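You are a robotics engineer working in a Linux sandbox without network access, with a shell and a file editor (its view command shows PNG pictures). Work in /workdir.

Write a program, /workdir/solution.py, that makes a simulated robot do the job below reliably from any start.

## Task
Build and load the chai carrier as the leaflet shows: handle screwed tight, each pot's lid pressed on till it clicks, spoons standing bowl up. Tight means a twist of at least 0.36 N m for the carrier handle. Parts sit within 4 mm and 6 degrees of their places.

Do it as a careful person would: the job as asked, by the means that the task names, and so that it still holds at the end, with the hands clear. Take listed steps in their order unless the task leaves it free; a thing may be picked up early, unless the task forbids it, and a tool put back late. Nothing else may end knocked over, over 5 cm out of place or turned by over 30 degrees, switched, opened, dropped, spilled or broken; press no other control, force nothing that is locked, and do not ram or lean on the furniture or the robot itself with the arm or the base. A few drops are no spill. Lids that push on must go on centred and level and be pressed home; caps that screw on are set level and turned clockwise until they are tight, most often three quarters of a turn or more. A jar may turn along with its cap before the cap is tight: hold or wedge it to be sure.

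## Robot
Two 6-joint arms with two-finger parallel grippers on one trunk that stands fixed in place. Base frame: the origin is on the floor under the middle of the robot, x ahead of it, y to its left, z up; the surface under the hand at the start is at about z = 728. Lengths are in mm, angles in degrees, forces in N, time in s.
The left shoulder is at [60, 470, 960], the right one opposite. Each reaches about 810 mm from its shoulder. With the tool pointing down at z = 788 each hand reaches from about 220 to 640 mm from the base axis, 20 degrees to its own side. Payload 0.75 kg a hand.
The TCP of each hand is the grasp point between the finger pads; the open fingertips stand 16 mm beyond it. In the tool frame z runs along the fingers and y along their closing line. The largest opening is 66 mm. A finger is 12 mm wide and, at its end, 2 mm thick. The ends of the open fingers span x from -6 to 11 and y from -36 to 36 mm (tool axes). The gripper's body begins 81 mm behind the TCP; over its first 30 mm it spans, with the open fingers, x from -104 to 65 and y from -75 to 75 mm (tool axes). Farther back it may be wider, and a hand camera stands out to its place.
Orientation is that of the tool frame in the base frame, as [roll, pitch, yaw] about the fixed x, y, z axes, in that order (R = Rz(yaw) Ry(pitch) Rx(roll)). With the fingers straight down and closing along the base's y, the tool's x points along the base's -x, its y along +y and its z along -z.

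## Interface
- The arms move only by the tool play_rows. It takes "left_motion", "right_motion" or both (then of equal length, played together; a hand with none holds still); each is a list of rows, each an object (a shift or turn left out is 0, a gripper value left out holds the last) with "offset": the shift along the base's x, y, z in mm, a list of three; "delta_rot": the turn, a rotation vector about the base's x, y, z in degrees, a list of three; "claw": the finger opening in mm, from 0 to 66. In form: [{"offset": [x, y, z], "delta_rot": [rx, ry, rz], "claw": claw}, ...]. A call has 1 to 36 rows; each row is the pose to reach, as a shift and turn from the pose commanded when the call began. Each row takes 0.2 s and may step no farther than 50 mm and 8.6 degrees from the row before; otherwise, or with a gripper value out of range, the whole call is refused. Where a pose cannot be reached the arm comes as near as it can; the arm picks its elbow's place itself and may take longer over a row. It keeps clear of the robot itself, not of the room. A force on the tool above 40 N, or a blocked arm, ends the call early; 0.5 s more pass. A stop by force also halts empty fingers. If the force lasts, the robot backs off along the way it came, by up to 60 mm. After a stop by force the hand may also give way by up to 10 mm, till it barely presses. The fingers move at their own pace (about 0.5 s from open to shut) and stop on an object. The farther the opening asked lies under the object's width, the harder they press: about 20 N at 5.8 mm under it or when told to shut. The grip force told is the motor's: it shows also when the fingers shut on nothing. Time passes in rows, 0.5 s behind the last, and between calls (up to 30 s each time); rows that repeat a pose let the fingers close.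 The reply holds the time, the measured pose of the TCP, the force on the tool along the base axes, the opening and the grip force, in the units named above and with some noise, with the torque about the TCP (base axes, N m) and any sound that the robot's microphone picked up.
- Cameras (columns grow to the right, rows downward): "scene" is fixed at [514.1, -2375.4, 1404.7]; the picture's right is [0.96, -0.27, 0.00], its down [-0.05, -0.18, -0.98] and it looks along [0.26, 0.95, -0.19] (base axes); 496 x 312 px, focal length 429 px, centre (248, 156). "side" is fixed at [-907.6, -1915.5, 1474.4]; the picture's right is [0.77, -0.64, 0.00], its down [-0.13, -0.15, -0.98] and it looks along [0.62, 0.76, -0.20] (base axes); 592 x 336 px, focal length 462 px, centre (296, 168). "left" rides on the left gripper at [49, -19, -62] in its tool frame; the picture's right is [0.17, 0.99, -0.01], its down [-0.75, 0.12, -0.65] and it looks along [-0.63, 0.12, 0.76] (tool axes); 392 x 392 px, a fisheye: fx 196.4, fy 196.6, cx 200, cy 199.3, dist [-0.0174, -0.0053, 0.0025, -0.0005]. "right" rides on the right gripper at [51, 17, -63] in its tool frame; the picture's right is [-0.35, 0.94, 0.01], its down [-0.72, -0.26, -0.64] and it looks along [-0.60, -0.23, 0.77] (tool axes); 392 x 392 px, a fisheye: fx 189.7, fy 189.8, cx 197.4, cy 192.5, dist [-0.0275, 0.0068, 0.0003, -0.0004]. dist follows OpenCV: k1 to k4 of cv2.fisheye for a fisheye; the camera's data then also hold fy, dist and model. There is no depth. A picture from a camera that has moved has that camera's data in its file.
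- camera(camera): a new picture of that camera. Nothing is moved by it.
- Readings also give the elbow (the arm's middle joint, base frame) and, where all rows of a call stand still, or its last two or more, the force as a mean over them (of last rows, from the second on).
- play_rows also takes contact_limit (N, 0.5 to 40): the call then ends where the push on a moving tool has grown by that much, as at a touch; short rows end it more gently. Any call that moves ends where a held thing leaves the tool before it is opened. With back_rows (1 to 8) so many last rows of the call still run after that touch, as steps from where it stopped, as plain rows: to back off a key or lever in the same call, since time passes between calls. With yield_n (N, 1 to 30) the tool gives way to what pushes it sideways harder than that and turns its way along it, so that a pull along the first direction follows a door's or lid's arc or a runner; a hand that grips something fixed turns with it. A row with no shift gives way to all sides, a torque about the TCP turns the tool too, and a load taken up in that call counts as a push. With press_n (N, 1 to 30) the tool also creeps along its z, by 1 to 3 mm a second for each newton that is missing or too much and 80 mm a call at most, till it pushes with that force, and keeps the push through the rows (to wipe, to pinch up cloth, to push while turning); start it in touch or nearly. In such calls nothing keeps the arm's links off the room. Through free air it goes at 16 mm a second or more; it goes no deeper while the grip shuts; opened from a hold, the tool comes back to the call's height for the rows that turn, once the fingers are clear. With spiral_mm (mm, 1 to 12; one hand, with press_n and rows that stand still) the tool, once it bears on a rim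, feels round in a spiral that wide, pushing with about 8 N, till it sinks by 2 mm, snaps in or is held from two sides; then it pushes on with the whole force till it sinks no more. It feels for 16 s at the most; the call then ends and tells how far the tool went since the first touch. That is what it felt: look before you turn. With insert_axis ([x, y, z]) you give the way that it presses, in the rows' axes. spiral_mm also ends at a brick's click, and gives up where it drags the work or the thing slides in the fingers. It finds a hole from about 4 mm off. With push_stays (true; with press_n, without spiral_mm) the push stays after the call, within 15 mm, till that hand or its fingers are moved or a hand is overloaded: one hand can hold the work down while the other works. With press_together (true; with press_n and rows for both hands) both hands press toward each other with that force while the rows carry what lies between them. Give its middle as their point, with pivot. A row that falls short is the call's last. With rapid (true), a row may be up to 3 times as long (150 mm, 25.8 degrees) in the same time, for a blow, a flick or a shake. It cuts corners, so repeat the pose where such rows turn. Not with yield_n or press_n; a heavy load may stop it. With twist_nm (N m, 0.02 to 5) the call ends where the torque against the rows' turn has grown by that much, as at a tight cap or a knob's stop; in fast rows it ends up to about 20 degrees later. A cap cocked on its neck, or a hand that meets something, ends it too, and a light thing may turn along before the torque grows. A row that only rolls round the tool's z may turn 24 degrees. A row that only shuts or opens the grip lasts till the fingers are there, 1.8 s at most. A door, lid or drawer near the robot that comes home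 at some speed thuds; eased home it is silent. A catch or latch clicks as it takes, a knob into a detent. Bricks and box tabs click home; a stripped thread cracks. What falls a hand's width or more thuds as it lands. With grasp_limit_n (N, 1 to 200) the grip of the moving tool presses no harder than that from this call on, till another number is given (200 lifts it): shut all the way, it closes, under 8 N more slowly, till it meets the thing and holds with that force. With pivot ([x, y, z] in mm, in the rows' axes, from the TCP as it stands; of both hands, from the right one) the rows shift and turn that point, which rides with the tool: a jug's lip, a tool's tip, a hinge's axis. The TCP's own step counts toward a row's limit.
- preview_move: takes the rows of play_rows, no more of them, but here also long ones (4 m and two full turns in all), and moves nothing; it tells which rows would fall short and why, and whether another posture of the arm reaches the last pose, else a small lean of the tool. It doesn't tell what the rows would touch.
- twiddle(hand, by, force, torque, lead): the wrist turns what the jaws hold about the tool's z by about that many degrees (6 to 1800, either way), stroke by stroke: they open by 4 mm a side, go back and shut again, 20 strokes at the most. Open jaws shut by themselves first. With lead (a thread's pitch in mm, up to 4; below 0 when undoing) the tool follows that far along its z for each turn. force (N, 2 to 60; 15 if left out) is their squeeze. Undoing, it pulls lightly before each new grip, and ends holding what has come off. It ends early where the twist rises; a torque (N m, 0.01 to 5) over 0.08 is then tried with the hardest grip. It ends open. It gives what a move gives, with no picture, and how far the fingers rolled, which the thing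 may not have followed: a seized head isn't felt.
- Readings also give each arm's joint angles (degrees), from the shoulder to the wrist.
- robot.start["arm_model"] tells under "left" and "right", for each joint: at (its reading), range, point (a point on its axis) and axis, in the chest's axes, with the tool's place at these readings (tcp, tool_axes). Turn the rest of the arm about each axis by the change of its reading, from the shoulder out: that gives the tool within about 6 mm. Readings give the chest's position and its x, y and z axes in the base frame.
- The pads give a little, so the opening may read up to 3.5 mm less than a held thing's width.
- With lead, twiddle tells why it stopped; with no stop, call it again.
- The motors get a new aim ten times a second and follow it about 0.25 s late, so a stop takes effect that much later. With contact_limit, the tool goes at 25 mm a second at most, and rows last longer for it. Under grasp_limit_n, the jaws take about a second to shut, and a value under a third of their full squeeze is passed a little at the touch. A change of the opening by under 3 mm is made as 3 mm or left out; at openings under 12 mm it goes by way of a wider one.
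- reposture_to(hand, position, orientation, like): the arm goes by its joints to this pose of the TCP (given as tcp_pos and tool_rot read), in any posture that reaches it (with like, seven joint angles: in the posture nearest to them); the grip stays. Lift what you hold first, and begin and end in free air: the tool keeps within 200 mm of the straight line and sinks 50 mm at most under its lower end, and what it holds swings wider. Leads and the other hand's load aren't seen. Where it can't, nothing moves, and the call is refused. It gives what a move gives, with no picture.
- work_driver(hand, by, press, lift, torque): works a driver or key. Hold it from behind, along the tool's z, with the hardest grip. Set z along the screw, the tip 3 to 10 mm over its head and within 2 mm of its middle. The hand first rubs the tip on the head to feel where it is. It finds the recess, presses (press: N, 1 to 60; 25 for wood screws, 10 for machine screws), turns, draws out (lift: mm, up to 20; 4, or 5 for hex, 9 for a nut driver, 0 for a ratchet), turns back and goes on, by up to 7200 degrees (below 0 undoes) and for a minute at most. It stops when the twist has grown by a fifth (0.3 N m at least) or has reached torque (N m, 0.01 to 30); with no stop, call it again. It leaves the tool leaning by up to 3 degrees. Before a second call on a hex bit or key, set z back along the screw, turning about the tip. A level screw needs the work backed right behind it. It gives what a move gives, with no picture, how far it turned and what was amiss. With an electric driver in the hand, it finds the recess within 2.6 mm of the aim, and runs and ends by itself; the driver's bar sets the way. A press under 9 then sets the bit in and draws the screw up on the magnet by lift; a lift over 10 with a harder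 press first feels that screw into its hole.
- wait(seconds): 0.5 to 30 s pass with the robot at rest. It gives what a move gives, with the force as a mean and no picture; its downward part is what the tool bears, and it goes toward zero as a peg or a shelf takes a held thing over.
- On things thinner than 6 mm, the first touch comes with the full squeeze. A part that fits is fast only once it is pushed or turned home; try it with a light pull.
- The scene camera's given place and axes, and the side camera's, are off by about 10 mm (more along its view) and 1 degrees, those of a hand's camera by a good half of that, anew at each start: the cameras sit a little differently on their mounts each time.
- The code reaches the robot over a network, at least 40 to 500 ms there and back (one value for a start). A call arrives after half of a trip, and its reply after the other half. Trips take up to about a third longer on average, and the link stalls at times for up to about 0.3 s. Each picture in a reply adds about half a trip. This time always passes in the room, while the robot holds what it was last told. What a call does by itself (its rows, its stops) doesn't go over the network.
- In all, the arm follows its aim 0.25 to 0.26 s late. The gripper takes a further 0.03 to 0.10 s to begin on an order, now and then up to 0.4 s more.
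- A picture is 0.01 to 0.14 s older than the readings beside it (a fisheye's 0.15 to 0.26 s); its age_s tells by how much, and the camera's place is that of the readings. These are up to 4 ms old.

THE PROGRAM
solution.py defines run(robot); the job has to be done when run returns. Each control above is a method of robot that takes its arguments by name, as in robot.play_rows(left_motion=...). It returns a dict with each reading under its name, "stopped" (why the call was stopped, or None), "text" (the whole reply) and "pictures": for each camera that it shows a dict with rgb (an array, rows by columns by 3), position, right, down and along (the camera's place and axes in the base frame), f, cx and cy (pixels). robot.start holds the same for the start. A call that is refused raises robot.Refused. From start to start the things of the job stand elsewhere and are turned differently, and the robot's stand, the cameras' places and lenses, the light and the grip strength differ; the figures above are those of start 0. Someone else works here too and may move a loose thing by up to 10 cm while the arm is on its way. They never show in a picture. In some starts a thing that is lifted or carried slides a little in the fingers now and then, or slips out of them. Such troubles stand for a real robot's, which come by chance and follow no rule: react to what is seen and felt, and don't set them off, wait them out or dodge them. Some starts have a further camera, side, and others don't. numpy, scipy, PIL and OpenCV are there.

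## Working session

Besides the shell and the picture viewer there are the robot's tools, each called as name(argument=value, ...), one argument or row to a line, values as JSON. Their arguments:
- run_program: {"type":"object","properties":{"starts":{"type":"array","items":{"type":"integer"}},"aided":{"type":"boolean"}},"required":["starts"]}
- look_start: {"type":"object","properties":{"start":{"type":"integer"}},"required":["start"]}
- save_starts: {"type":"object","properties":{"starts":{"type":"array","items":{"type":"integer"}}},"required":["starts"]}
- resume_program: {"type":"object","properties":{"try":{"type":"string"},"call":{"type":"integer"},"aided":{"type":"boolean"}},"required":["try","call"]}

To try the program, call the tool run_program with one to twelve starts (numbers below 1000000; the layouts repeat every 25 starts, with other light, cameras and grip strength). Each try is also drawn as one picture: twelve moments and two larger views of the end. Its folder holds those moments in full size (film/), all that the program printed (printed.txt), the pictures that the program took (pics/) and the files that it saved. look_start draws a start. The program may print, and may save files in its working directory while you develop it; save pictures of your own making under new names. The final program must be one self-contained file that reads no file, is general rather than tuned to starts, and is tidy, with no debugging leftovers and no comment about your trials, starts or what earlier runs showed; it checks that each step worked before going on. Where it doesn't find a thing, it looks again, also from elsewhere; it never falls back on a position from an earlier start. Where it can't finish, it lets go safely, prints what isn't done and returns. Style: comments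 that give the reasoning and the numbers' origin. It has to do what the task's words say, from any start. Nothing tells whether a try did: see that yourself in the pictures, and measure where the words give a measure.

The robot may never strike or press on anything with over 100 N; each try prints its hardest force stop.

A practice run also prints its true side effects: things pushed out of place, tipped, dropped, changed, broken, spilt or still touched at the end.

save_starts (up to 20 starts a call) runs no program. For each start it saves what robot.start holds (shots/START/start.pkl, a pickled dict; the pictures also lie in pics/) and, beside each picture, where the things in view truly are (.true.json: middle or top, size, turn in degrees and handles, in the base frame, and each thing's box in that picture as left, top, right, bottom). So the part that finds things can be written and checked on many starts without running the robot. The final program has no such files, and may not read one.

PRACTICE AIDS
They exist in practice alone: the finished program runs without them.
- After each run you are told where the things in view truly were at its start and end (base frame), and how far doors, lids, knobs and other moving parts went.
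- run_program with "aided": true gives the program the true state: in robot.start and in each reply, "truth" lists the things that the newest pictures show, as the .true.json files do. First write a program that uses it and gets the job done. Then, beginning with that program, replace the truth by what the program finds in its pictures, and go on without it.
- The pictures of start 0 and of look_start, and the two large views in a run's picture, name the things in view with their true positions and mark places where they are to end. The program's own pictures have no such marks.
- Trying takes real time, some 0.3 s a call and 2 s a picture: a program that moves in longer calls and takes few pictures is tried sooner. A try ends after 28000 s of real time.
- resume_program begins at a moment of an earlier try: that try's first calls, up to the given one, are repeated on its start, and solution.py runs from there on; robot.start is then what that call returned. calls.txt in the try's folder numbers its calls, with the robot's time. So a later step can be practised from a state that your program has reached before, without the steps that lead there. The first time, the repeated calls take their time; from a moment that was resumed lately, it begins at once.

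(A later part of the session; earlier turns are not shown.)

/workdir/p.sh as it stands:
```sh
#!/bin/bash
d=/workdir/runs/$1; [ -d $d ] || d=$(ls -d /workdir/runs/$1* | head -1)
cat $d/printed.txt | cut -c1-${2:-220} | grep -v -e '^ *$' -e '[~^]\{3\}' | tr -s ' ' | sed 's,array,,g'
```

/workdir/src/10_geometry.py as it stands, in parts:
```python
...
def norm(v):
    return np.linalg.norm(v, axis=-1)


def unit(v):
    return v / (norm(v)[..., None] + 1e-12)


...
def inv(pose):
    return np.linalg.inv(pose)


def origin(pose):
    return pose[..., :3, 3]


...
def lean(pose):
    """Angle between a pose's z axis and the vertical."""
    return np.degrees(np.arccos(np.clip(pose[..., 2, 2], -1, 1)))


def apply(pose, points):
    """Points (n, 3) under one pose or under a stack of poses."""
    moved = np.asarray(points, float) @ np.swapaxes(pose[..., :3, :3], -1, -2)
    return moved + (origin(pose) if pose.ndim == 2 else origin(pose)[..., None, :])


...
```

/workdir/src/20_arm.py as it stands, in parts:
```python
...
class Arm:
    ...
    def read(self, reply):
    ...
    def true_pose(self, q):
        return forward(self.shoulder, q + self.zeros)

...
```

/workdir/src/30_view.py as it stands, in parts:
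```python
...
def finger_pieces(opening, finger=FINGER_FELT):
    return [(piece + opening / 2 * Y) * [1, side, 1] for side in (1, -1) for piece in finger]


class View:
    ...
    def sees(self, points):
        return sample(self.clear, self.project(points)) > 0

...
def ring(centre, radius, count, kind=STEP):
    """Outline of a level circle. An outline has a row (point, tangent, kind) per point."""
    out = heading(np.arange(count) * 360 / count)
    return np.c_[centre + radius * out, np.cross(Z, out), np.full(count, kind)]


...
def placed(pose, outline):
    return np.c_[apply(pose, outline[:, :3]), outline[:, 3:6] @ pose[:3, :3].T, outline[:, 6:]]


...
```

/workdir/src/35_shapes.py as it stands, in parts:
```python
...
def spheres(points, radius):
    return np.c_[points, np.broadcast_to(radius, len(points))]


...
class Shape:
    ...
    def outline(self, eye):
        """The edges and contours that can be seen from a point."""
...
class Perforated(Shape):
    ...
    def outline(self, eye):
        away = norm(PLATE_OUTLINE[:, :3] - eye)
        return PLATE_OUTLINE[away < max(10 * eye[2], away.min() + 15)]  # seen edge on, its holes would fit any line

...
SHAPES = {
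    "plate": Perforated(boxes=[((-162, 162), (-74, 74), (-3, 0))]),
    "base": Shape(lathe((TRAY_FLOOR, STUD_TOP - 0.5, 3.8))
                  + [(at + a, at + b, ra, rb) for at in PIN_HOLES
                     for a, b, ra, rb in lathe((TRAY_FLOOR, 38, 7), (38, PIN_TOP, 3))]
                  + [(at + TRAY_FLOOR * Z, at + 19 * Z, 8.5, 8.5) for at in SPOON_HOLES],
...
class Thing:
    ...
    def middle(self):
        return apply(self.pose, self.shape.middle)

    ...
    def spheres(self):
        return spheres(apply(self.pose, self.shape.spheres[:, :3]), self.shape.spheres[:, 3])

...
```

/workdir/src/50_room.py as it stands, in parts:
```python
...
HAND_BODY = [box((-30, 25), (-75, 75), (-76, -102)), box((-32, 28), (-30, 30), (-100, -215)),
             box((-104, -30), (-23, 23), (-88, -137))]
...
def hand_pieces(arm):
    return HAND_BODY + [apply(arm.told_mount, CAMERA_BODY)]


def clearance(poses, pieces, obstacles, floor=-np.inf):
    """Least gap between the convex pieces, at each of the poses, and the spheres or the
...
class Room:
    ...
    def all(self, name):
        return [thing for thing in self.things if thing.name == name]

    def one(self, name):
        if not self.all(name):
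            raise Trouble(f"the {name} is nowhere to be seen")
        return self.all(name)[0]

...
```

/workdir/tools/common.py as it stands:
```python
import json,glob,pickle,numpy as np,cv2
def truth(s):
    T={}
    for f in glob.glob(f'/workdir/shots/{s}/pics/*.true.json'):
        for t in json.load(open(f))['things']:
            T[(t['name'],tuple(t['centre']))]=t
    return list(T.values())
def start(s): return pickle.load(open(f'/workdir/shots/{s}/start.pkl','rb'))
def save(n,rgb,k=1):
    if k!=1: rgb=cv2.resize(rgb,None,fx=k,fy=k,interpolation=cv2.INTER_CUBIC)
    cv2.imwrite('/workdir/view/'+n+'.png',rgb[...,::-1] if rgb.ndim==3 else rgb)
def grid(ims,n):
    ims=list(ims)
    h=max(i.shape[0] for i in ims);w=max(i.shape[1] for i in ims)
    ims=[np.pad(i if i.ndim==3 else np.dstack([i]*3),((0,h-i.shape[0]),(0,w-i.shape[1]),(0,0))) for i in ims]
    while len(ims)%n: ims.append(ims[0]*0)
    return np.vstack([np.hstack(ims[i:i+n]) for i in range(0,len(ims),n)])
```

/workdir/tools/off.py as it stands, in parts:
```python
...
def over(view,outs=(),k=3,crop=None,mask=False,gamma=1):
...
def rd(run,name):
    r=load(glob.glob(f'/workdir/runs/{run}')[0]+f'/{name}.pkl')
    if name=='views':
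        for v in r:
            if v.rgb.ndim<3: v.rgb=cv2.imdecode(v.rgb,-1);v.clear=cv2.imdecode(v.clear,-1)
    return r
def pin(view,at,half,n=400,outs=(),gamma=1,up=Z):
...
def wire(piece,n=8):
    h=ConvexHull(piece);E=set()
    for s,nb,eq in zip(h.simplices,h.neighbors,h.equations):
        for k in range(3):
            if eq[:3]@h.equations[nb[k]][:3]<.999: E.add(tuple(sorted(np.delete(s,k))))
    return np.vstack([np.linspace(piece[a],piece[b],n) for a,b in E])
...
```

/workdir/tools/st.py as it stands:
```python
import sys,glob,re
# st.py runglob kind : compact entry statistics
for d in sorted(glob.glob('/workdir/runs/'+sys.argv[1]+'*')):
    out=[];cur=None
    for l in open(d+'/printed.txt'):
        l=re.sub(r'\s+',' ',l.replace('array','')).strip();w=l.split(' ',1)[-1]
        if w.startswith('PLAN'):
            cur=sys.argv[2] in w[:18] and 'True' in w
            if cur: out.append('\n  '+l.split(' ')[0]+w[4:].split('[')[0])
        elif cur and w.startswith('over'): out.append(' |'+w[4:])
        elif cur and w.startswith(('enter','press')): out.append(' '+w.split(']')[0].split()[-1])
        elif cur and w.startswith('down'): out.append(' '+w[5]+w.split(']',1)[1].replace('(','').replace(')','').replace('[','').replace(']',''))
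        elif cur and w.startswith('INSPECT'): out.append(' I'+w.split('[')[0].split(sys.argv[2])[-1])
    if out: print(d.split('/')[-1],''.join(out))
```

```bash
cd /workdir/tools; ../p.sh 046_start151 170 | grep -A3 "CHECKPOINT 16"; cat > x.py <<'E'
exec(open('off.py').read())
ims=[]
V=rd('046_start151','views')
ims+=[over(V[i],k=1.5) for i in (144,145,147)]
V=rd('046_start154','views');ims+=[over(V[i],k=1.5) for i in (38,41)]
L=rd('046_start154','log')
for c,name,kw,r in L[87:94]: print(c,name,r['right_tcp_pos'],r['right_tool_rot'],r['right_wrist_force'],r['right_torque'],r['right_joint angles'],r['stopped'],r['right_gripper_width'])
print(L[91][3]['text'][:900])
V=rd('046_start153','views');ims+=[over(V[i],k=1.5) for i in (38,)]
_,room=rd('046_start153','ck_0');R=rd('046_start153','rec');arm=room.arms[1]
for r in R:
    if r[0]=='follow' and 84<r[1]<=88:
        print(r[1],r[3][0],clearance(arm.true_pose(r[3][2]),finger_pieces(40)+hand_pieces(arm),room.one('green pot').spheres()).min())
save('a',grid(ims,3))
E
python3 x.py
```

```text
[811/140] CHECKPOINT 16 clock 1470.4
[811/140] PLAN rest left True 2.06 0.0 0.0 [-89. 26.5 19. ] [419.4 273.6 732.1]
[816/141] seen rest 2.03 [ 1. 0.1 -0. -0. -0. -0.1]
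[818/141] at [-0.5 -0.8 -0.9 0.2 -0.2 0. ]Traceback (most recent call last):
  File "/workdir/tools/x.py", line 7, in <module>
    for c,name,kw,r in L[87:94]: print(c,name,r['right_tcp_pos'],r['right_tool_rot'],r['right_wrist_force'],r['right_torque'],r['right_joint angles'],r['stopped'],r['right_gripper_width'])
                                              ~^^^^^^^^^^^^^^^^^
KeyError: 'right_tcp_pos'
```

View /workdir/view/a.png

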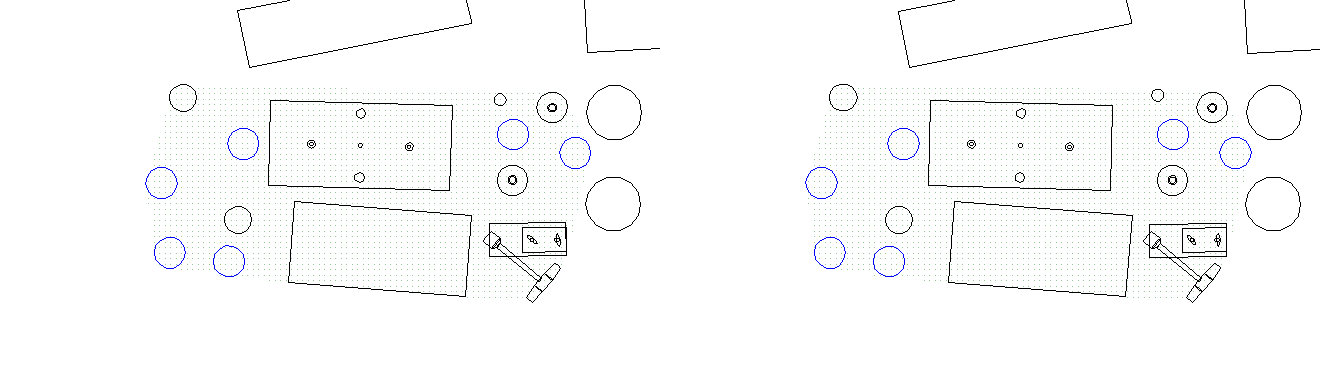

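```bash
cd /workdir/tools; sed -i "s/for c,name,kw,r in L\[87:94\]: print/for c,name,kw,r in [l for l in L[86:94] if l[1]!='camera']: print/" x.py; python3 x.py
```

```text
87 play_rows [411.6, -415.8, 788.7] [-177.8, -34.6, 179.2] [-12.8, -1.9, 2.8] [-0.01, -0.34, 0.02] [7.4, 40.9, 0.0, 89.8, 2.4, 84.0, 6.4] None 40.0
89 play_rows [405.1, -416.8, 777.5] [-177.7, -34.5, 179.0] [2.6, 1.6, 4.8] [-0.07, 0.25, 0.09] [7.4, 41.2, 0.0, 91.7, 2.5, 81.6, 6.5] None 40.0
90 play_rows [404.0, -416.3, 777.6] [-177.7, -34.8, 179.1] [-1.2, -1.8, 2.6] [0.09, -0.35, -0.04] [7.5, 41.3, 0.0, 91.7, 2.5, 81.9, 6.4] None 40.0
91 play_rows [402.1, -415.1, 763.9] [-178.2, -30.7, 179.2] [9.3, 0.0, 27.8] [-0.1, -4.89, -0.12] [7.6, 40.2, 0.0, 95.6, 2.6, 74.9, 6.5] None 40.0
92 play_rows [400.6, -414.9, 764.2] [-178.2, -30.8, 179.2] [8.5, -1.2, 28.0] [-0.19, -5.08, -0.08] [7.7, 40.1, 0.0, 95.9, 2.7, 74.9, 6.6] None 40.0
93 play_rows [400.0, -414.8, 764.4] [-178.2, -30.9, 179.1] [5.5, 0.1, 28.7] [-0.07, -5.61, -0.23] [7.7, 40.0, 0.0, 96.0, 2.7, 74.9, 6.6] None 40.0
94 play_rows [399.9, -414.8, 764.4] [-178.2, -30.9, 179.1] [6.0, -0.8, 29.8] [-0.08, -5.82, -0.24] [7.7, 40.0, 0.0, 96.1, 2.7, 74.9, 6.6] None 52.0
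clock: 203.8
left_tcp_pos: [362.0, 403.8, 1013.0]
left_tool_rot: [-177.5, 10.3, 166.7]
left_wrist_force: [0.2, -0.8, -7.4]
left_torque: [0.03, -0.29, 0.04]
left_gripper_width: 66.1
left_grip_force: 0.1
left_joint angles: [10.4, -15.2, 0.0, 115.9, 3.3, 69.2, -4.1]
left_elbow: [38.9, 473.8, 1264.9]
right_tcp_pos: [400.6, -414.9, 764.2]
right_tool_rot: [-178.2, -30.8, 179.2]
right_wrist_force: [8.5, -1.2, 28.0]
right_torque: [-0.19, -5.08, -0.08]
right_gripper_width: 40.0
right_grip_force: 0.0
right_joint angles: [7.7, 40.1, 0.0, 95.9, 2.7, 74.9, 6.6]
right_elbow: [295.9, -437.9, 1150.9]
right joints allow a turn about the tool's z of: [170.0, -180.0]
chest position: [-0.6, 0.4, 960.1]
chest axes: [[1.0, 0.0, 0.0007], [0.0, 1.0, -0.0004], [-0.0007, 0.0004, 1.0]]
head pan, tilt: [-7.0, 48.8]
85 left 30.0
87 right 16.74640830806625
```

View /workdir/view/a.png

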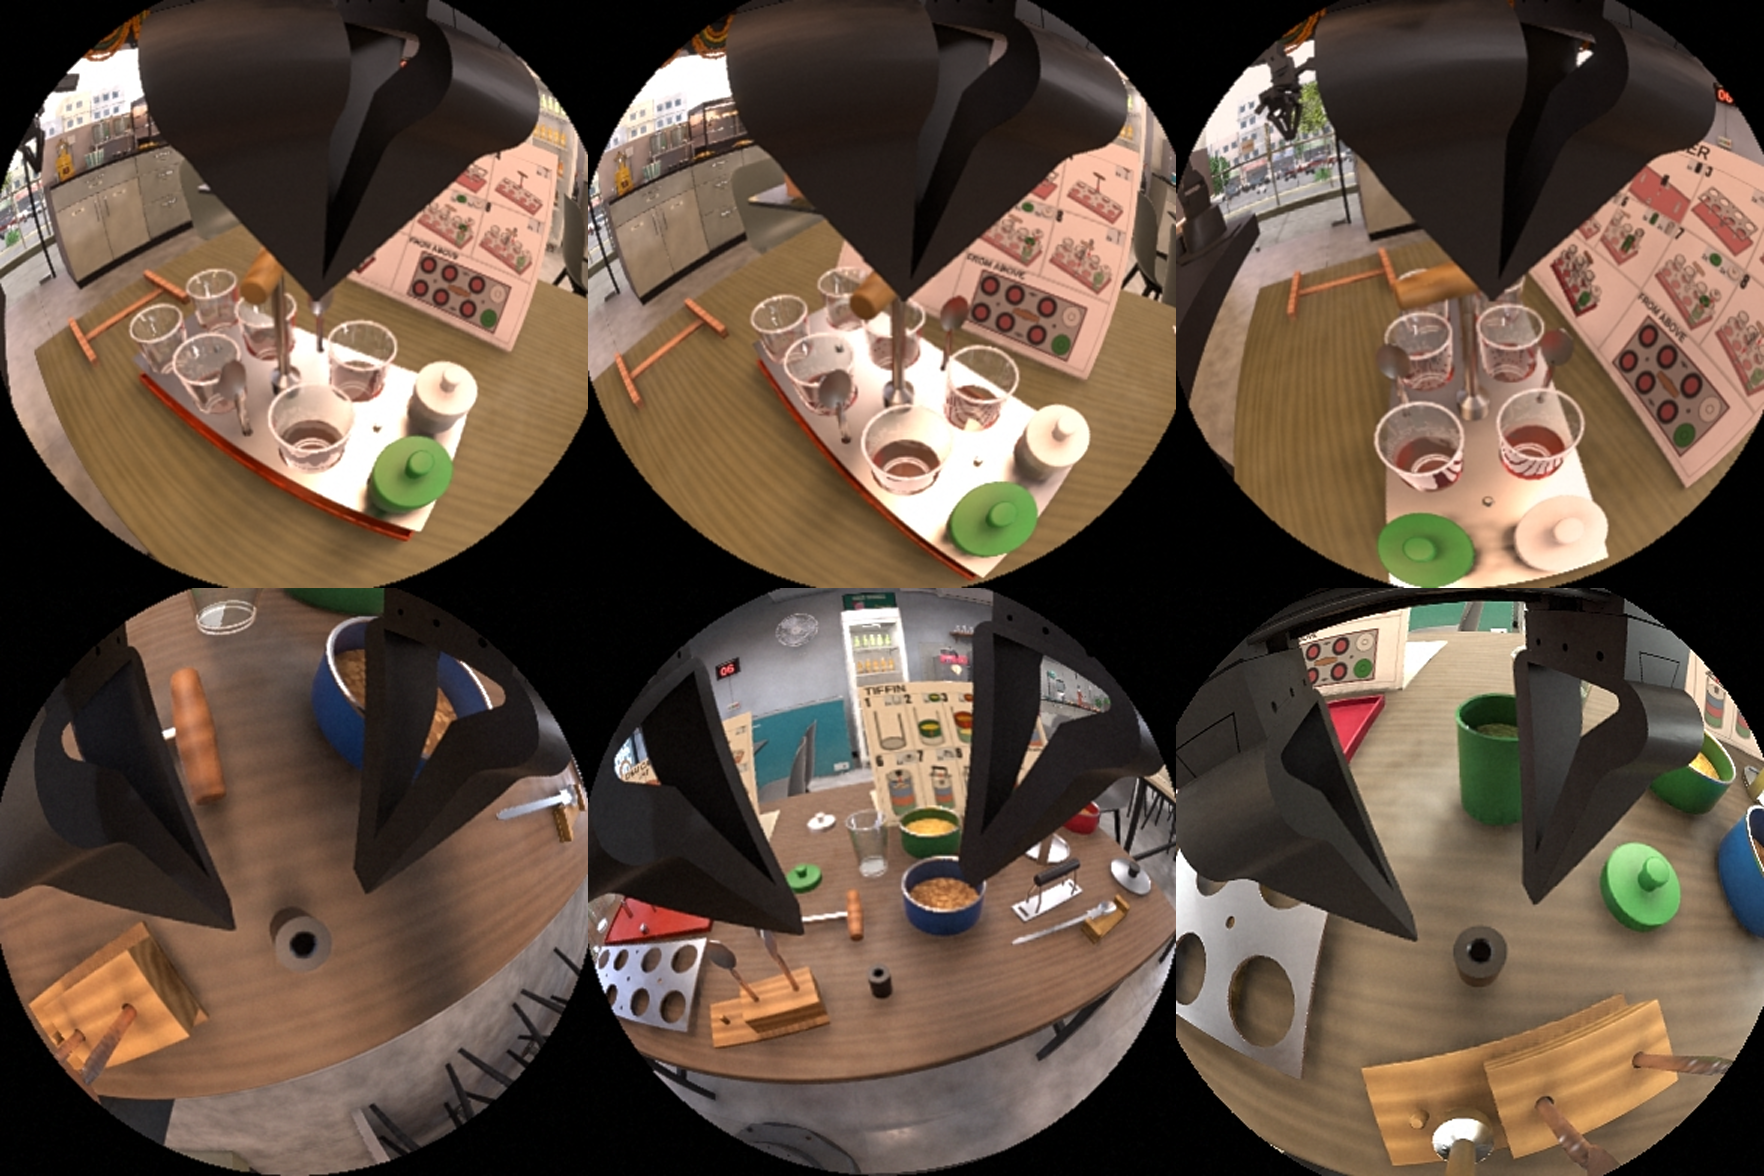

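```bash
cd /workdir/tools; cat > x.py <<'E'
exec(open('off.py').read())
_,room=rd('046_start154','ck_0');R=rd('046_start154','rec');arm=room.arms[1]
print([(t.name,t.middle.round()) for t in room.things])
for r in R:
    if r[0]=='follow' and 89<r[1]<=93:
        P=arm.true_pose(r[3][3])
        print(r[1],origin(P),180-lean(P),[(t.name,round(c,1)) for t in room.things for c in clearance(P[None],hand_pieces(arm),t.spheres()) if c<30])
L=rd('046_start154','log')
g=[t for t in L[92][3]['truth'] if 'glass' in t['name'] and t['centre'][1]<-400][0];print(g,room.table)
print(apply(inv(P),ring(np.r_[g['centre'][:2],room.table+85],28.5,12)[:,:3]))
for r in R:
    if r[0]=='search' and r[3][0]=='glass': print([(round(float(s),2),round(float(t.merit),2)) for s,t in r[3][1]])
L=rd('046_start153','log')
for k in (84,86): print([t for t in L[k][3]['truth'] if 'fennel' in t['name']])
L=rd('046_start151','log')
for c,name,kw,r in L[829:846]:
    if name!='camera': print(c,len(kw.get('right_motion',[])),r['right_tcp_pos'],r['right_wrist_force'],r['right_torque'],[(t['centre'],t['yaw']) for t in r['truth'] if 'base' in t['name']])
E
python3 x.py
```

```text
[('plate', array([372., -21., 738.])), ('bowl', array([ 482., -493.,  747.])), ('bowl', array([ 632., -509.,  747.])), ('leaflet', array([726.,   1., 861.])), ('leaflet', array([ 778., -637.,  861.])), ('base', array([547.,   8., 748.])), ('glass', array([ 553., -238.,  763.])), ('glass', array([ 591., -413.,  762.])), ('glass', array([514., 240., 763.])), ('glass', array([302., 313., 763.])), ('glass', array([424., 206., 762.])), ('glass', array([307., 222., 763.])), ('block', array([ 353., -281.,  739.])), ('green lid', array([ 583., -305.,  733.])), ('white lid', array([ 757., -318.,  734.])), ('green pot', array([441., 316., 753.])),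 ('white pot', array([610., 285., 755.])), ('handle', array([ 484., -324.,  731.])), ('sleeve', array([ 380., -410.,  737.])), ('spoon', array([ 355., -289.,  787.])), ('spoon', array([ 367., -332.,  787.]))]
90 [ 404.7  -410.78  777.15] 34.90685830241691 [('bowl', np.float64(25.7)), ('glass', np.float64(9.8))]
91 [ 402.79 -409.71  763.52] 30.798804959476143 [('bowl', np.float64(22.9)), ('glass', np.float64(12.3))]
92 [ 401.28 -409.51  763.83] 30.899283938726597 [('bowl', np.float64(22.3)), ('glass', np.float64(13.5))]
93 [ 400.69 -409.41  764.04] 31.001228652063418 [('bowl', np.float64(21.9)), ('glass', np.float64(13.9))]
{'name': 'cutting glass', 'centre': [587.0, -419.0, 766.0], 'size': [58.0, 55.0, 85.0], 'yaw': 87.0, 'tilt': 4, 'foot_top_z': [721.0, 811.0]} 720.9610428269012
[[-162.59   -7.41 -146.64]
 [-159.23    6.8  -144.56]
 [-150.22   17.13 -139.11]
 [-137.98   20.81 -131.74]
 [-125.79   16.86 -124.43]
 [-116.92    6.33 -119.14]
 [-113.73   -7.95 -117.28]
 [-117.1   -22.17 -119.36]
 [-126.1   -32.5  -124.82]
 [-138.34  -36.18 -132.18]
 [-150.53  -32.23 -139.49]
 [-159.41  -21.7  -144.78]]
[(2.83, 2.16), (2.69, 2.1), (2.6, 2.09), (2.57, 1.9), (2.52, 2.05), (2.5, 1.87), (0.66, 0.84), (0.5, 0.63), (0.47, 0.52), (0.45, 0.54)]
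[{'name': 'green fennel pot', 'centre': [425.0, -199.0, 759.0], 'size': [50.0, 50.0, 70.0], 'yaw': 153.0, 'tilt': 0, 'foot_top_z': [724.0, 794.0]}]
[{'name': 'green fennel pot', 'centre': [475.0, -221.0, 759.0], 'size': [50.0, 50.0, 70.0], 'yaw': 151.0, 'tilt': 0, 'foot_top_z': [724.0, 794.0]}]
830 0 [363.1, -403.9, 1009.3] [10.3, 2.3, 2.0] [0.01, -0.28, 0.01] [([377.0, -33.0, 759.0], -89.0)]
831 2 [363.0, -403.9, 1009.3] [11.2, 2.6, 2.4] [0.08, -0.36, -0.01] [([377.0, -33.0, 759.0], -89.0)]
832 20 [281.6, -39.0, 809.4] [2.3, 3.8, 4.3] [-0.27, 0.16, -0.08] [([377.0, -33.0, 759.0], -89.0)]
833 1 [281.6, -39.0, 809.4] [2.0, 4.6, 5.2] [-0.26, 0.19, -0.09] [([377.0, -33.0, 759.0], -89.0)]
834 4 [282.6, -39.7, 779.6] [1.3, 4.3, 4.4] [-0.32, 0.13, -0.05] [([377.0, -33.0, 759.0], -89.0)]
835 12 [367.9, -39.1, 779.2] [-12.9, -9.3, 3.4] [0.19, -0.25, 0.01] [([449.0, -31.0, 759.0], -89.0)]
836 2 [376.0, -43.6, 779.4] [-8.8, -3.9, 4.6] [-0.31, 0.28, -0.07] [([457.0, -33.0, 759.0], -87.0)]
837 2 [376.1, -43.5, 779.4] [-7.8, -3.5, 6.1] [-0.29, 0.3, -0.02] [([457.0, -33.0, 759.0], -87.0)]
838 5 [350.8, -43.1, 803.8] [8.5, 12.4, -6.6] [0.24, -0.22, 0.04] [([457.0, -33.0, 759.0], -87.0)]
839 9 [392.6, -106.1, 960.9] [10.0, 11.0, -0.6] [0.19, -0.29, -0.02] [([457.0, -33.0, 759.0], -87.0)]
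841 2 [392.6, -106.2, 960.9] [9.0, 11.3, 0.7] [0.19, -0.29, -0.02] [([457.0, -33.0, 759.0], -87.0)]
842 9 [361.7, -38.6, 807.8] [2.4, 3.8, 4.6] [-0.32, 0.21, -0.08] [([457.0, -33.0, 759.0], -87.0)]
843 4 [361.2, -39.4, 778.6] [0.7, 1.6, 4.5] [-0.27, 0.18, -0.03] [([457.0, -33.0, 759.0], -87.0)]
844 12 [448.1, -40.9, 779.3] [-11.5, -8.3, 7.0] [-0.03, 0.16, -0.02] [([527.0, -58.0, 759.0], -106.0)]
845 2 [451.6, -41.0, 779.5] [-14.0, -8.8, 5.0] [-0.29, 0.36, -0.03] [([531.0, -58.0, 759.0], -107.0)]
846 2 [452.0, -40.9, 779.5] [-14.3, -8.5, 6.8] [-0.25, 0.34, -0.07] [([531.0, -58.0, 759.0], -107.0)]
```

```bash
cd /workdir/tools; cat hb3.py | head -40; cat > x.py <<'E'
exec(open('off.py').read())
# views in which the partner's bracket is near and seen from the side
C=[]
for d in ('046_start152','046_start154','046_start153'):
    V=rd(d,'views');L=rd(d,'log');_,room=rd(d,'ck_0')
    for v in V:
        k=v.call-1
        while 'left_tcp_pos' not in L[k][3]: k-=1
        if k<0: continue
        o=room.arms[v.arm.side=='left'];o.read(L[k][3]);P=o.pose
        b=apply(P,[-90,0,-115]);e=apply(inv(P),v.eye)-[-90,0,-115]
        if v.index>=20 and v.sees(apply(P,[[-90,0,-115],[-130,0,-130],[0,0,-100]])).all(): C.append((norm(e)/abs(unit(e)[1]+1e-3),d,v,P,b))
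C.sort(key=lambda c:c[0]);print([(round(c[0]),c[1],c[2].index) for c in C[:12]])
save('a',grid([pin(v,b,120,500,[apply(P,wire(p,14)) for p in HAND_BODY],gamma=.6) for _,d,v,P,b in C[:6]],3))
E
python3 x.py
```

```text
from off import *
O=sum([pickle.load(open(f'/tmp/hb{i}.pkl','rb')) for i in (0,1)],[])
def pick(o,LL,toll,per):
    S=SPOON_SLIPS if o[2]=='spoon' else SLIPS
    t=np.r_[0,toll+per*np.abs(S).sum(1)];sc=np.array([(s-LL)*c for s,c,_ in o[7]])-t;return o[7][sc.argmax()][2]
for kind in ('sleeve','plate','handle','glass','pot','lid','spoon','rest'):
    print(kind,sum(o[2]==kind and o[3]==0 and o[4] for o in O))
    for LL in (0.3,0.55):
        row=''
        for toll,per in ((2,.1),(4,.15),(7,.1),(10,.15)):
            e=[[norm((origin(pick(o,LL,toll,per))-origin(o[5]))[:2]) for o in O if o[2]==kind and o[4] and (o[3]>0)==k] for k in (0,1)]
            bad=[round(lean(pick(o,LL,toll,per))-o[6]) for o in O if o[2]==kind and not o[4]]
            row+=f' | {toll}: fp{np.sum(np.array(e[0])>2)} fn{np.sum(np.array(e[1])>3)} {bad}'
        print('  ',LL,row)
[(615, '046_start153', 130), (638, '046_start152', 81), (641, '046_start153', 77), (644, '046_start153', 102), (646, '046_start152', 106), (664, '046_start153', 78), (675, '046_start152', 82), (692, '046_start152', 114), (725, '046_start152', 115), (886, '046_start153', 76), (913, '046_start152', 103), (914, '046_start153', 75)]
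```

View /workdir/view/a.png

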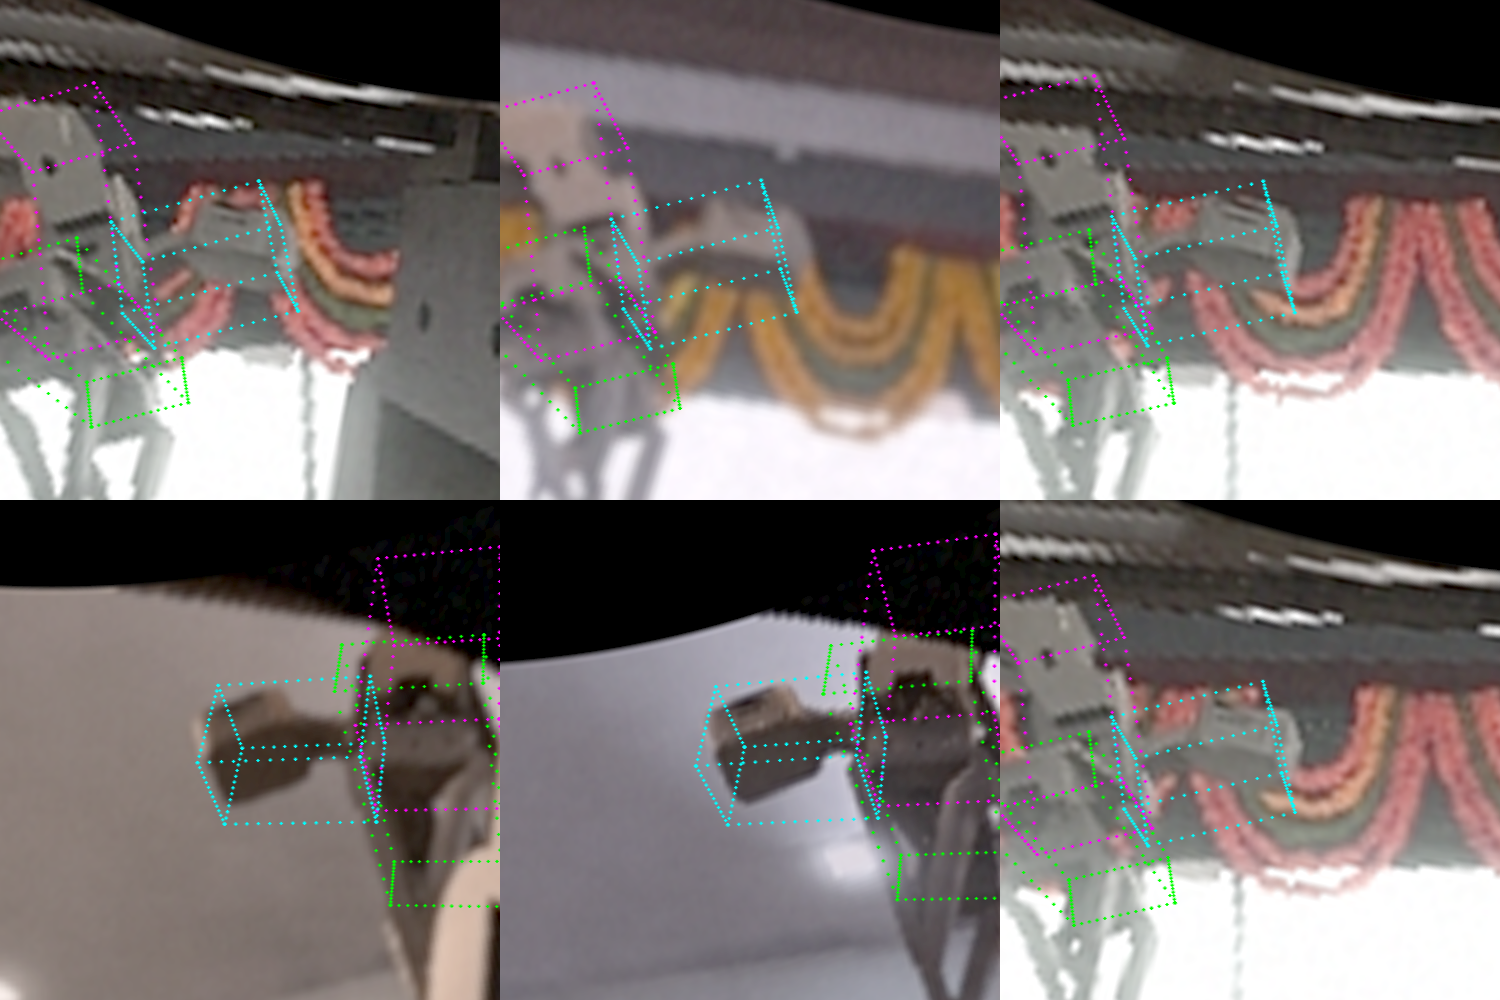

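```bash
cd /workdir/tools; python3 st.py 046 handle; python3 st.py 046 lid; python3 st.py 046 spoon;  python3 st.py 046 pot; cat > x.py <<'E'
exec(open('off.py').read())
V=rd('046_start151','views');R=rd('046_start151','rec')
ims=[]
for i in (67,68,69):
    outs=[placed(r[3][2],SHAPES[r[3][1]].outline(apply(inv(r[3][2]),V[i].eye))) for r in R if r[0] in('hold','carrier') and r[3][0]==i]
    ims.append(over(V[i],outs,k=1.5))
save('a',grid(ims,3))
E
python3 x.py; ../p.sh 046_start151 170 | grep -A9 "PLAN handle" | head -12;  ../p.sh 046_start151 170 | grep -B14 -A3 "MOVED"
```

```text
046_start0 
  [219/67] handle right True 3.42 27.93 63.0  | [0.3 0.3 4.7] -1.4 -1.6 -1.8 -2. -2.9 -3.4 F -2.4, -8.2, 54.0, 4
  [268/77] handle right True 3.36 34.93 56.0  | [-1. 0.1 2.4] -3.4 -9.6 T -2.9, -1.2, 47.0, 3 I 1.26 1.5 0.73 
046_start151 
  [210/64] handle right True 5.41 14.07 76.0  | [-0.2 0.2 4.3] -0.3 0.1 -0.1 -0.7 -1.1 -1.2 F 2., 1., 56.0, 1 | [-0.5 -0.4 2. ] 0.8 1. 0.7 0.1 -0.2 -0.3 F 4.1, 2.9, 56.0, 0
  [265/76] handle right True 3.88 29.02 63.0  | [ 0. -0.2 2.9] -2.2 -1.9 -2.5 -8.5 T -6.1, -2.9, 47.0, 5 I 1.31 1.31 0.73 
046_start152 
  [228/69] handle right True 4.69 44.69 56.0  | [-0.7 0.6 3. ] -3.9 F -5.5, -3.3, 56.0, 0 | [-1.8 -1.8 2.1] -3.8 F -4.4, -2.4, 56.0, 0 | [0.2 0.4 3.8] -9.4 T -0., 0., 47.0, 0 I 0.94 1.5 0.81 
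046_start153 
  [219/68] handle right True 0.5 13.16 14.0  | [-0.2 -1. 1.5] -8.3 T  0., -0., 47.0, 0 I 1.86 1.86 1.0 
046_start154 
  [233/69] handle right True 3.49 35.5 56.0  | [-0.8 -0.8 3.3] -5.5 T 0., 0., 47.0, 0 I 1.58 1.74 0.89 
046_start170 
  [227/67] handle right True 3.58 39.58 56.0  | [ 0.2 -0.3 3.7] -7.3 T 0., 0., 47.0, 0 I 1.42 1.78 0.75 
046_start0 
  [755/131] white lid right True 1.25 21.05 21.0  | [0.1 0.1 3.3] -4.9 0. -1.9 -2.2 -3.1 T 128.4, 41.1, 66.0, 0 I 1.45 1.36 1.0 
  [778/135] green lid right True 0.59 0.02 0.0  | [0. 0.5 2.5] -5.7 0. -2.5 -2.6 -2.9 -4.7 T 130.2, -42. , 66.0, 0 I 1.06 1.62 0.92 
046_start151 
  [721/124] white lid right True 0.58 0.02 0.0  | [ 0.1 -0.3 3.4] -1.4 -5.1 0. -0. -0.4 -1.6 -2.1 -2.5 -3.6 T 130.7, 38.7, 66.0, 0 I 1.21 1.27 1.0 
  [745/128] green lid right True 1.01 13.97 14.0  | [0.3 0. 2.5] -1.9 -4.5 0. 0.1 -0.6 -1. -2.6 -3.3 -3.5 T 131.3, -41.3, 66.0, 0 I 1.31 1.45 1.0 
046_start152 
  [720/120] white lid right True 0.59 0.01 0.0  | [ 0.5 -0.3 2.9] -1.3 -6.6 0. -0.1 -0.1 0. -1.2 -1.6 -2.4 T 129.7, 38.5, 66.0, 0 I 0.56 1.2 0.97 
  [745/124] green lid right True 1.4 20.98 21.0  | [0.7 0.1 3.1] -0.6 -1.4 -7.7 0. -0.1 -0.4 -1.3 -1.4 -2.2 T 129., -41., 66.0, 0 I 1.37 1.44 0.98 
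046_start153 
  [691/118] white lid right True 0.94 14.03 14.0  | [-0. -0.3 2.7] -0.7 -5.7 0. 0. -0.1 -0.9 -0.9 -1.1 -2.3 T 130.1, 39.5, 66.0, 1 I 1.16 1.27 1.0 
  [718/122] green lid right True 0.62 0.03 0.0  | [-0.7 -2.6 3.5] -2.1 -5.6 0. -0.4 -0.9 -2.4 -2.4 -2.8 -3.4 T 131. , -40.7, 66.0, 1 I 1.56 1.64 0.99 
046_start154 
  [684/112] white lid right True 2.81 42.05 42.0  | [-0. -0.1 3.3] -6.4 0. -0.6 -1.8 T 128.1, 37.3, 66.0, 0 I 1.59 1.64 1.0 
  [709/116] green lid right True 0.6 0.02 0.0  | [-0.2 -0.3 3. ] -6.7 0. -1.1 -2.3 T 129. , -41.8, 66.0, 0 I 1.54 1.73 0.98 
046_start170 
  [702/115] white lid right True 0.93 7.01 7.0  | [-0.7 0.4 3.3] -0.7 -0.6 -0.8 -5. 0. -1.5 -2.5 -2.8 -2.9 -3.1 -3.3
  [748/124] white lid right True 0.64 0.01 0.0  | [ 0.1 -0.4 2.3] -1.9 -5.6 0. -0.8 -1.8 -2.3 -2.6 -2.8 -3.4 T 130.9, 37. , 66.0, 0 I 1.29 1.45 0.95 
  [775/128] green lid right True 0.61 0.02 0.0  | [-0.1 -0.2 2.9] -5.7 0. -1.9 -3. T 130.4, -41.2, 66.0, 1 I 1.6 1.73 0.97 
046_start0 
  [799/139] spoon right True 1.51 27.44 28.0  | [0.1 0.8 2.9] -5.9 T  1.9, 59.3, 16.0, 0 I 1.22 1.42 0.57 
  [823/143] spoon right True 1.0 20.43 21.0  | [0. 0.1 2.6] -0.2 F  -1.9, -59.3, 42.0, 2 | [-0.2 -0.5 4. ] -6.1 T  0.2, -60.1, 15.0, 0 I 0.97 1.44 0.48 
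046_start151 
  [771/132] spoon right True 1.29 20.19 21.0  | [0. 0.3 2.8] -7.9 T  1., 59., 15.0, 0 I 1.45 1.52 0.57 
  [791/136] spoon right True 0.98 20.62 21.0  | [-0.2 0.2 2.2] -7.4 T  -0., -59., 15.0, 1 I 1.11 1.6 0.52 
046_start152 
  [777/128] spoon right True 4.15 49.15 49.0  | [-0.1 -0.5 4.9] -7.2 T -1.9, 58.7, 14.0, 1 I 1.33 1.32 0.44 
  [797/132] spoon right True 0.74 13.87 14.0  | [-0.3 0. 2.5] -7.8 T  -1.2, -59.3, 15.0, 1 I 0.79 1.36 0.5 
046_start153 
  [746/126] spoon right True 1.35 27.85 28.0  | [-0.4 0.1 2.3] -1.5 F -1.2, 59.1, 41.0, 3 | [ 0.2 -0.1 3.3] -5.3 T -1.1, 58.1, 18.0, 2 I 1.27 1.33 0.56 
  [778/131] spoon right True 1.4 22.84 21.0  | [-0.4 -0.6 2.5] -7.2 T  -1. , -57.3, 14.0, 2 I 0.63 0.91 0.56 
046_start154 
  [733/120] spoon right True 1.37 21.06 21.0  | [-0.6 0.2 1.6] -9.1 T  2., 57., 16.0, 1 I 1.27 1.54 0.54 
  [756/124] spoon right True 1.38 14.75 14.0  | [0.3 0. 4.4] -6.2 T  1. , -58.1, 15.0, 1 I 1.29 1.68 0.54 
046_start170 
  [797/132] spoon right True 1.62 21.42 21.0  | [-0.5 -0.1 3.3] -8.3 T  2.1, 58. , 15.0, 0 I 0.99 1.25 0.53 
  [817/136] spoon right True 1.47 21.85 21.0  | [-0.5 0.2 2.1] -5.1 T  -0.1, -58.1, 16.0, 0 I 0.88 1.21 0.54 
046_start0 
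  [698/121] white pot right True 0.96 21.0 21.0  | [ 0.3 -0.3 2.9] -4.7 F 127.5, 41. , 33.0, 6 | [ 0.1 -1. 2.4] -2.9 -9. T 129.4, 41.1, 4.0, 7 I 1.42 2.07 0.71 
  [731/127] green pot left True 0.93 21.06 21.0  | [-0.7 -0.8 5.8] -4.7 T 127.2, -41.2, 5.0, 0 I 1.28 2.17 0.69 
046_start151 
  [654/112] white pot right True 1.06 20.99 21.0  | [0.1 0.4 3.5] -6.8 T 129.7, 39.7, 5.0, 0 I 2.19 2.12 0.7 
  [695/120] green pot right True 2.48 41.99 42.0  | [0.1 0.8 5.2] -3.5 -6.7 T 130.4, -38.3, 5.0, 0 I 2.17 2.23 0.72 
046_start152 
  [645/107] white pot right True 0.43 0.01 0.0  | [ 1.9 -0. 5.8] -6.1 F 125.1, 42.1, 33.0, 7 | [-2. -2. 3.3] -3. -3.5 -4.2 F 126.9, 40.8, 33.0, 16 | [0.2 0.1 3.5] -4.1 F 125.2, 43.1, 34.0, 6 | [-0.4 0.1 2.6] -5. T 128.8, 39.6, 7.0, 1 I 1.79 2.12 0.7 
  [699/116] green pot right True 0.34 0.03 0.0  | [-0.1 -0.1 3.8] -5. T 129., -41., 5.0, 2 I 1.54 2.12 0.71 
046_start153 
  [612/103] white pot right True 0.51 0.0 0.0  | [-0. -0.3 2.9] -4.5 F 125.8, 42.1, 34.0, 6 | [0.7 0.7 4.2] -6.8 T 127.9, 41.3, 5.0, 0 I 2.09 1.98 0.69 
  [645/109] green pot right True 0.36 0.02 0.0 
  [660/114] green pot right True 0.43 0.03 0.0  | [0.1 1. 3.3] -6.2 T 130. , -39.8, 5.0, 0 I 1.48 1.93 0.79 
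046_start154 
  [630/104] white pot right True 1.6 13.99 14.0  | [-0.2 -0.5 2.2] -6.9 T 128.2, 38.3, 5.0, 0 I 2.16 2.31 0.74 
  [657/108] green pot left True 2.19 28.05 28.0  | [0.4 0.5 3.6] -4.6 T 128. , -41.8, 5.0, 0 I 1.63 2.08 0.71 
046_start170 
  [636/102] white pot right True 1.22 20.98 21.0  | [0.4 0. 3.2] -7. T 130.1, 40. , 5.0, 0 I 1.84 2.28 0.7 
  [656/106] green pot right True 2.71 34.95 35.0 
  [674/111] green pot right True 3.42 41.96 42.0  | [1.8 1.6 3.5] -8.1 T 129.7, -38.1, 5.0, 1 I 1.77 2.01 0.74 
[210/64] PLAN handle right True 5.41 14.07 76.0 [ 0. 9.1 109.8] [375.9 -35.2 779.2]
[214/65] seen handle 1.46 [ 0.3 2.1 3.9 -0.2 1.7 -1. ]
[217/65] at [ 0.4 0.3 0.3 0.2 0.2 -0.1]
[218/65] width 9.0 [ 0.4 0.2 0.6 0.2 0.2 -0.1]
[220/66] hold handle 0.86 99 [-1.2 0.2 1. 0.4 1.9 -0.1] 9.0
[223/67] hold handle 0.95 100 [-1.4 0.2 1.1 -0.3 1.9 0.1] 9.0
[223/67] carrier 0.95 75 [ 0.4 1. 1.1 -0. -0. -0. ]
[226/67] over [-0.2 0.2 4.3]
[227/67] enter 1.0 [ 0.4 2.1 -0.3] [ -3.8 -15.5 9.8]
[228/67] enter 1.8 [-1.1 -2. 0.1] [ 4.6 17.1 -4. ]
--
[265/76] PLAN handle right True 3.88 29.02 63.0 [ 0. 7.8 68.8] [375.8 -35.4 779.8]
[774/133] seen spoon 1.38 [-0.3 0.4 0. -0.4 -0.6 -4.2]
[777/133] at [ 0. -0.9 -0.4 -0.1 0. -0. ]
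[778/133] width 4.2 [-0.9 -1.2 -0.1 0.1 -0.3 -0.2]
[780/134] hold spoon 0.98 66 [-0.3 0.1 -0.1 0. -1.2 -1.7] 4.2
[783/135] hold spoon 0.98 66 [ 0.1 -0.4 -0.1 -0.1 0. 1.8] 4.2
[783/135] carrier 0.77 228 [-0.7 -0.2 1.2 -0.2 -0.2 0.1]
[785/135] over [0. 0.3 2.8]
[786/135] enter None [-0.5 -0.1 -7.9] [5. 4.1 3.8]
[788/135] down True [-0.3 0.6 -0.3] [(([ 1., 59.]), 15.0, 0)]
[791/136] carrier 0.76 212 [ 0. 0.3 0.9 -0.2 -0.1 -0.1]
[791/136] INSPECT spoon 1.45 1.52 0.57 [-0.7 1. 1.1] 0.66 [(([-1., 59.]), 5.0, 0)]
[791/136] spoon shows 1.2
[791/136] CHECKPOINT 15 clock 1433.8
[791/136] PLAN spoon right True 0.98 20.62 21.0 [ 1.2 -0. 87.2] [316.8 -38.7 747. ]
[795/136] !!MOVED stirring spoon [436.0, -31.0, 796.0] [345.0, -318.0, 797.0] 2 hands [764, 74]
[795/137] seen spoon 1.65 [ 0.4 0.7 -0. -0.9 0.4 -4.9]
[799/137] at [-0.5 0.6 0.1 -0. -0.1 0.1]
[800/137] width 4.5 [-0.5 0.6 0.1 -0. -0.1 0.1]
```

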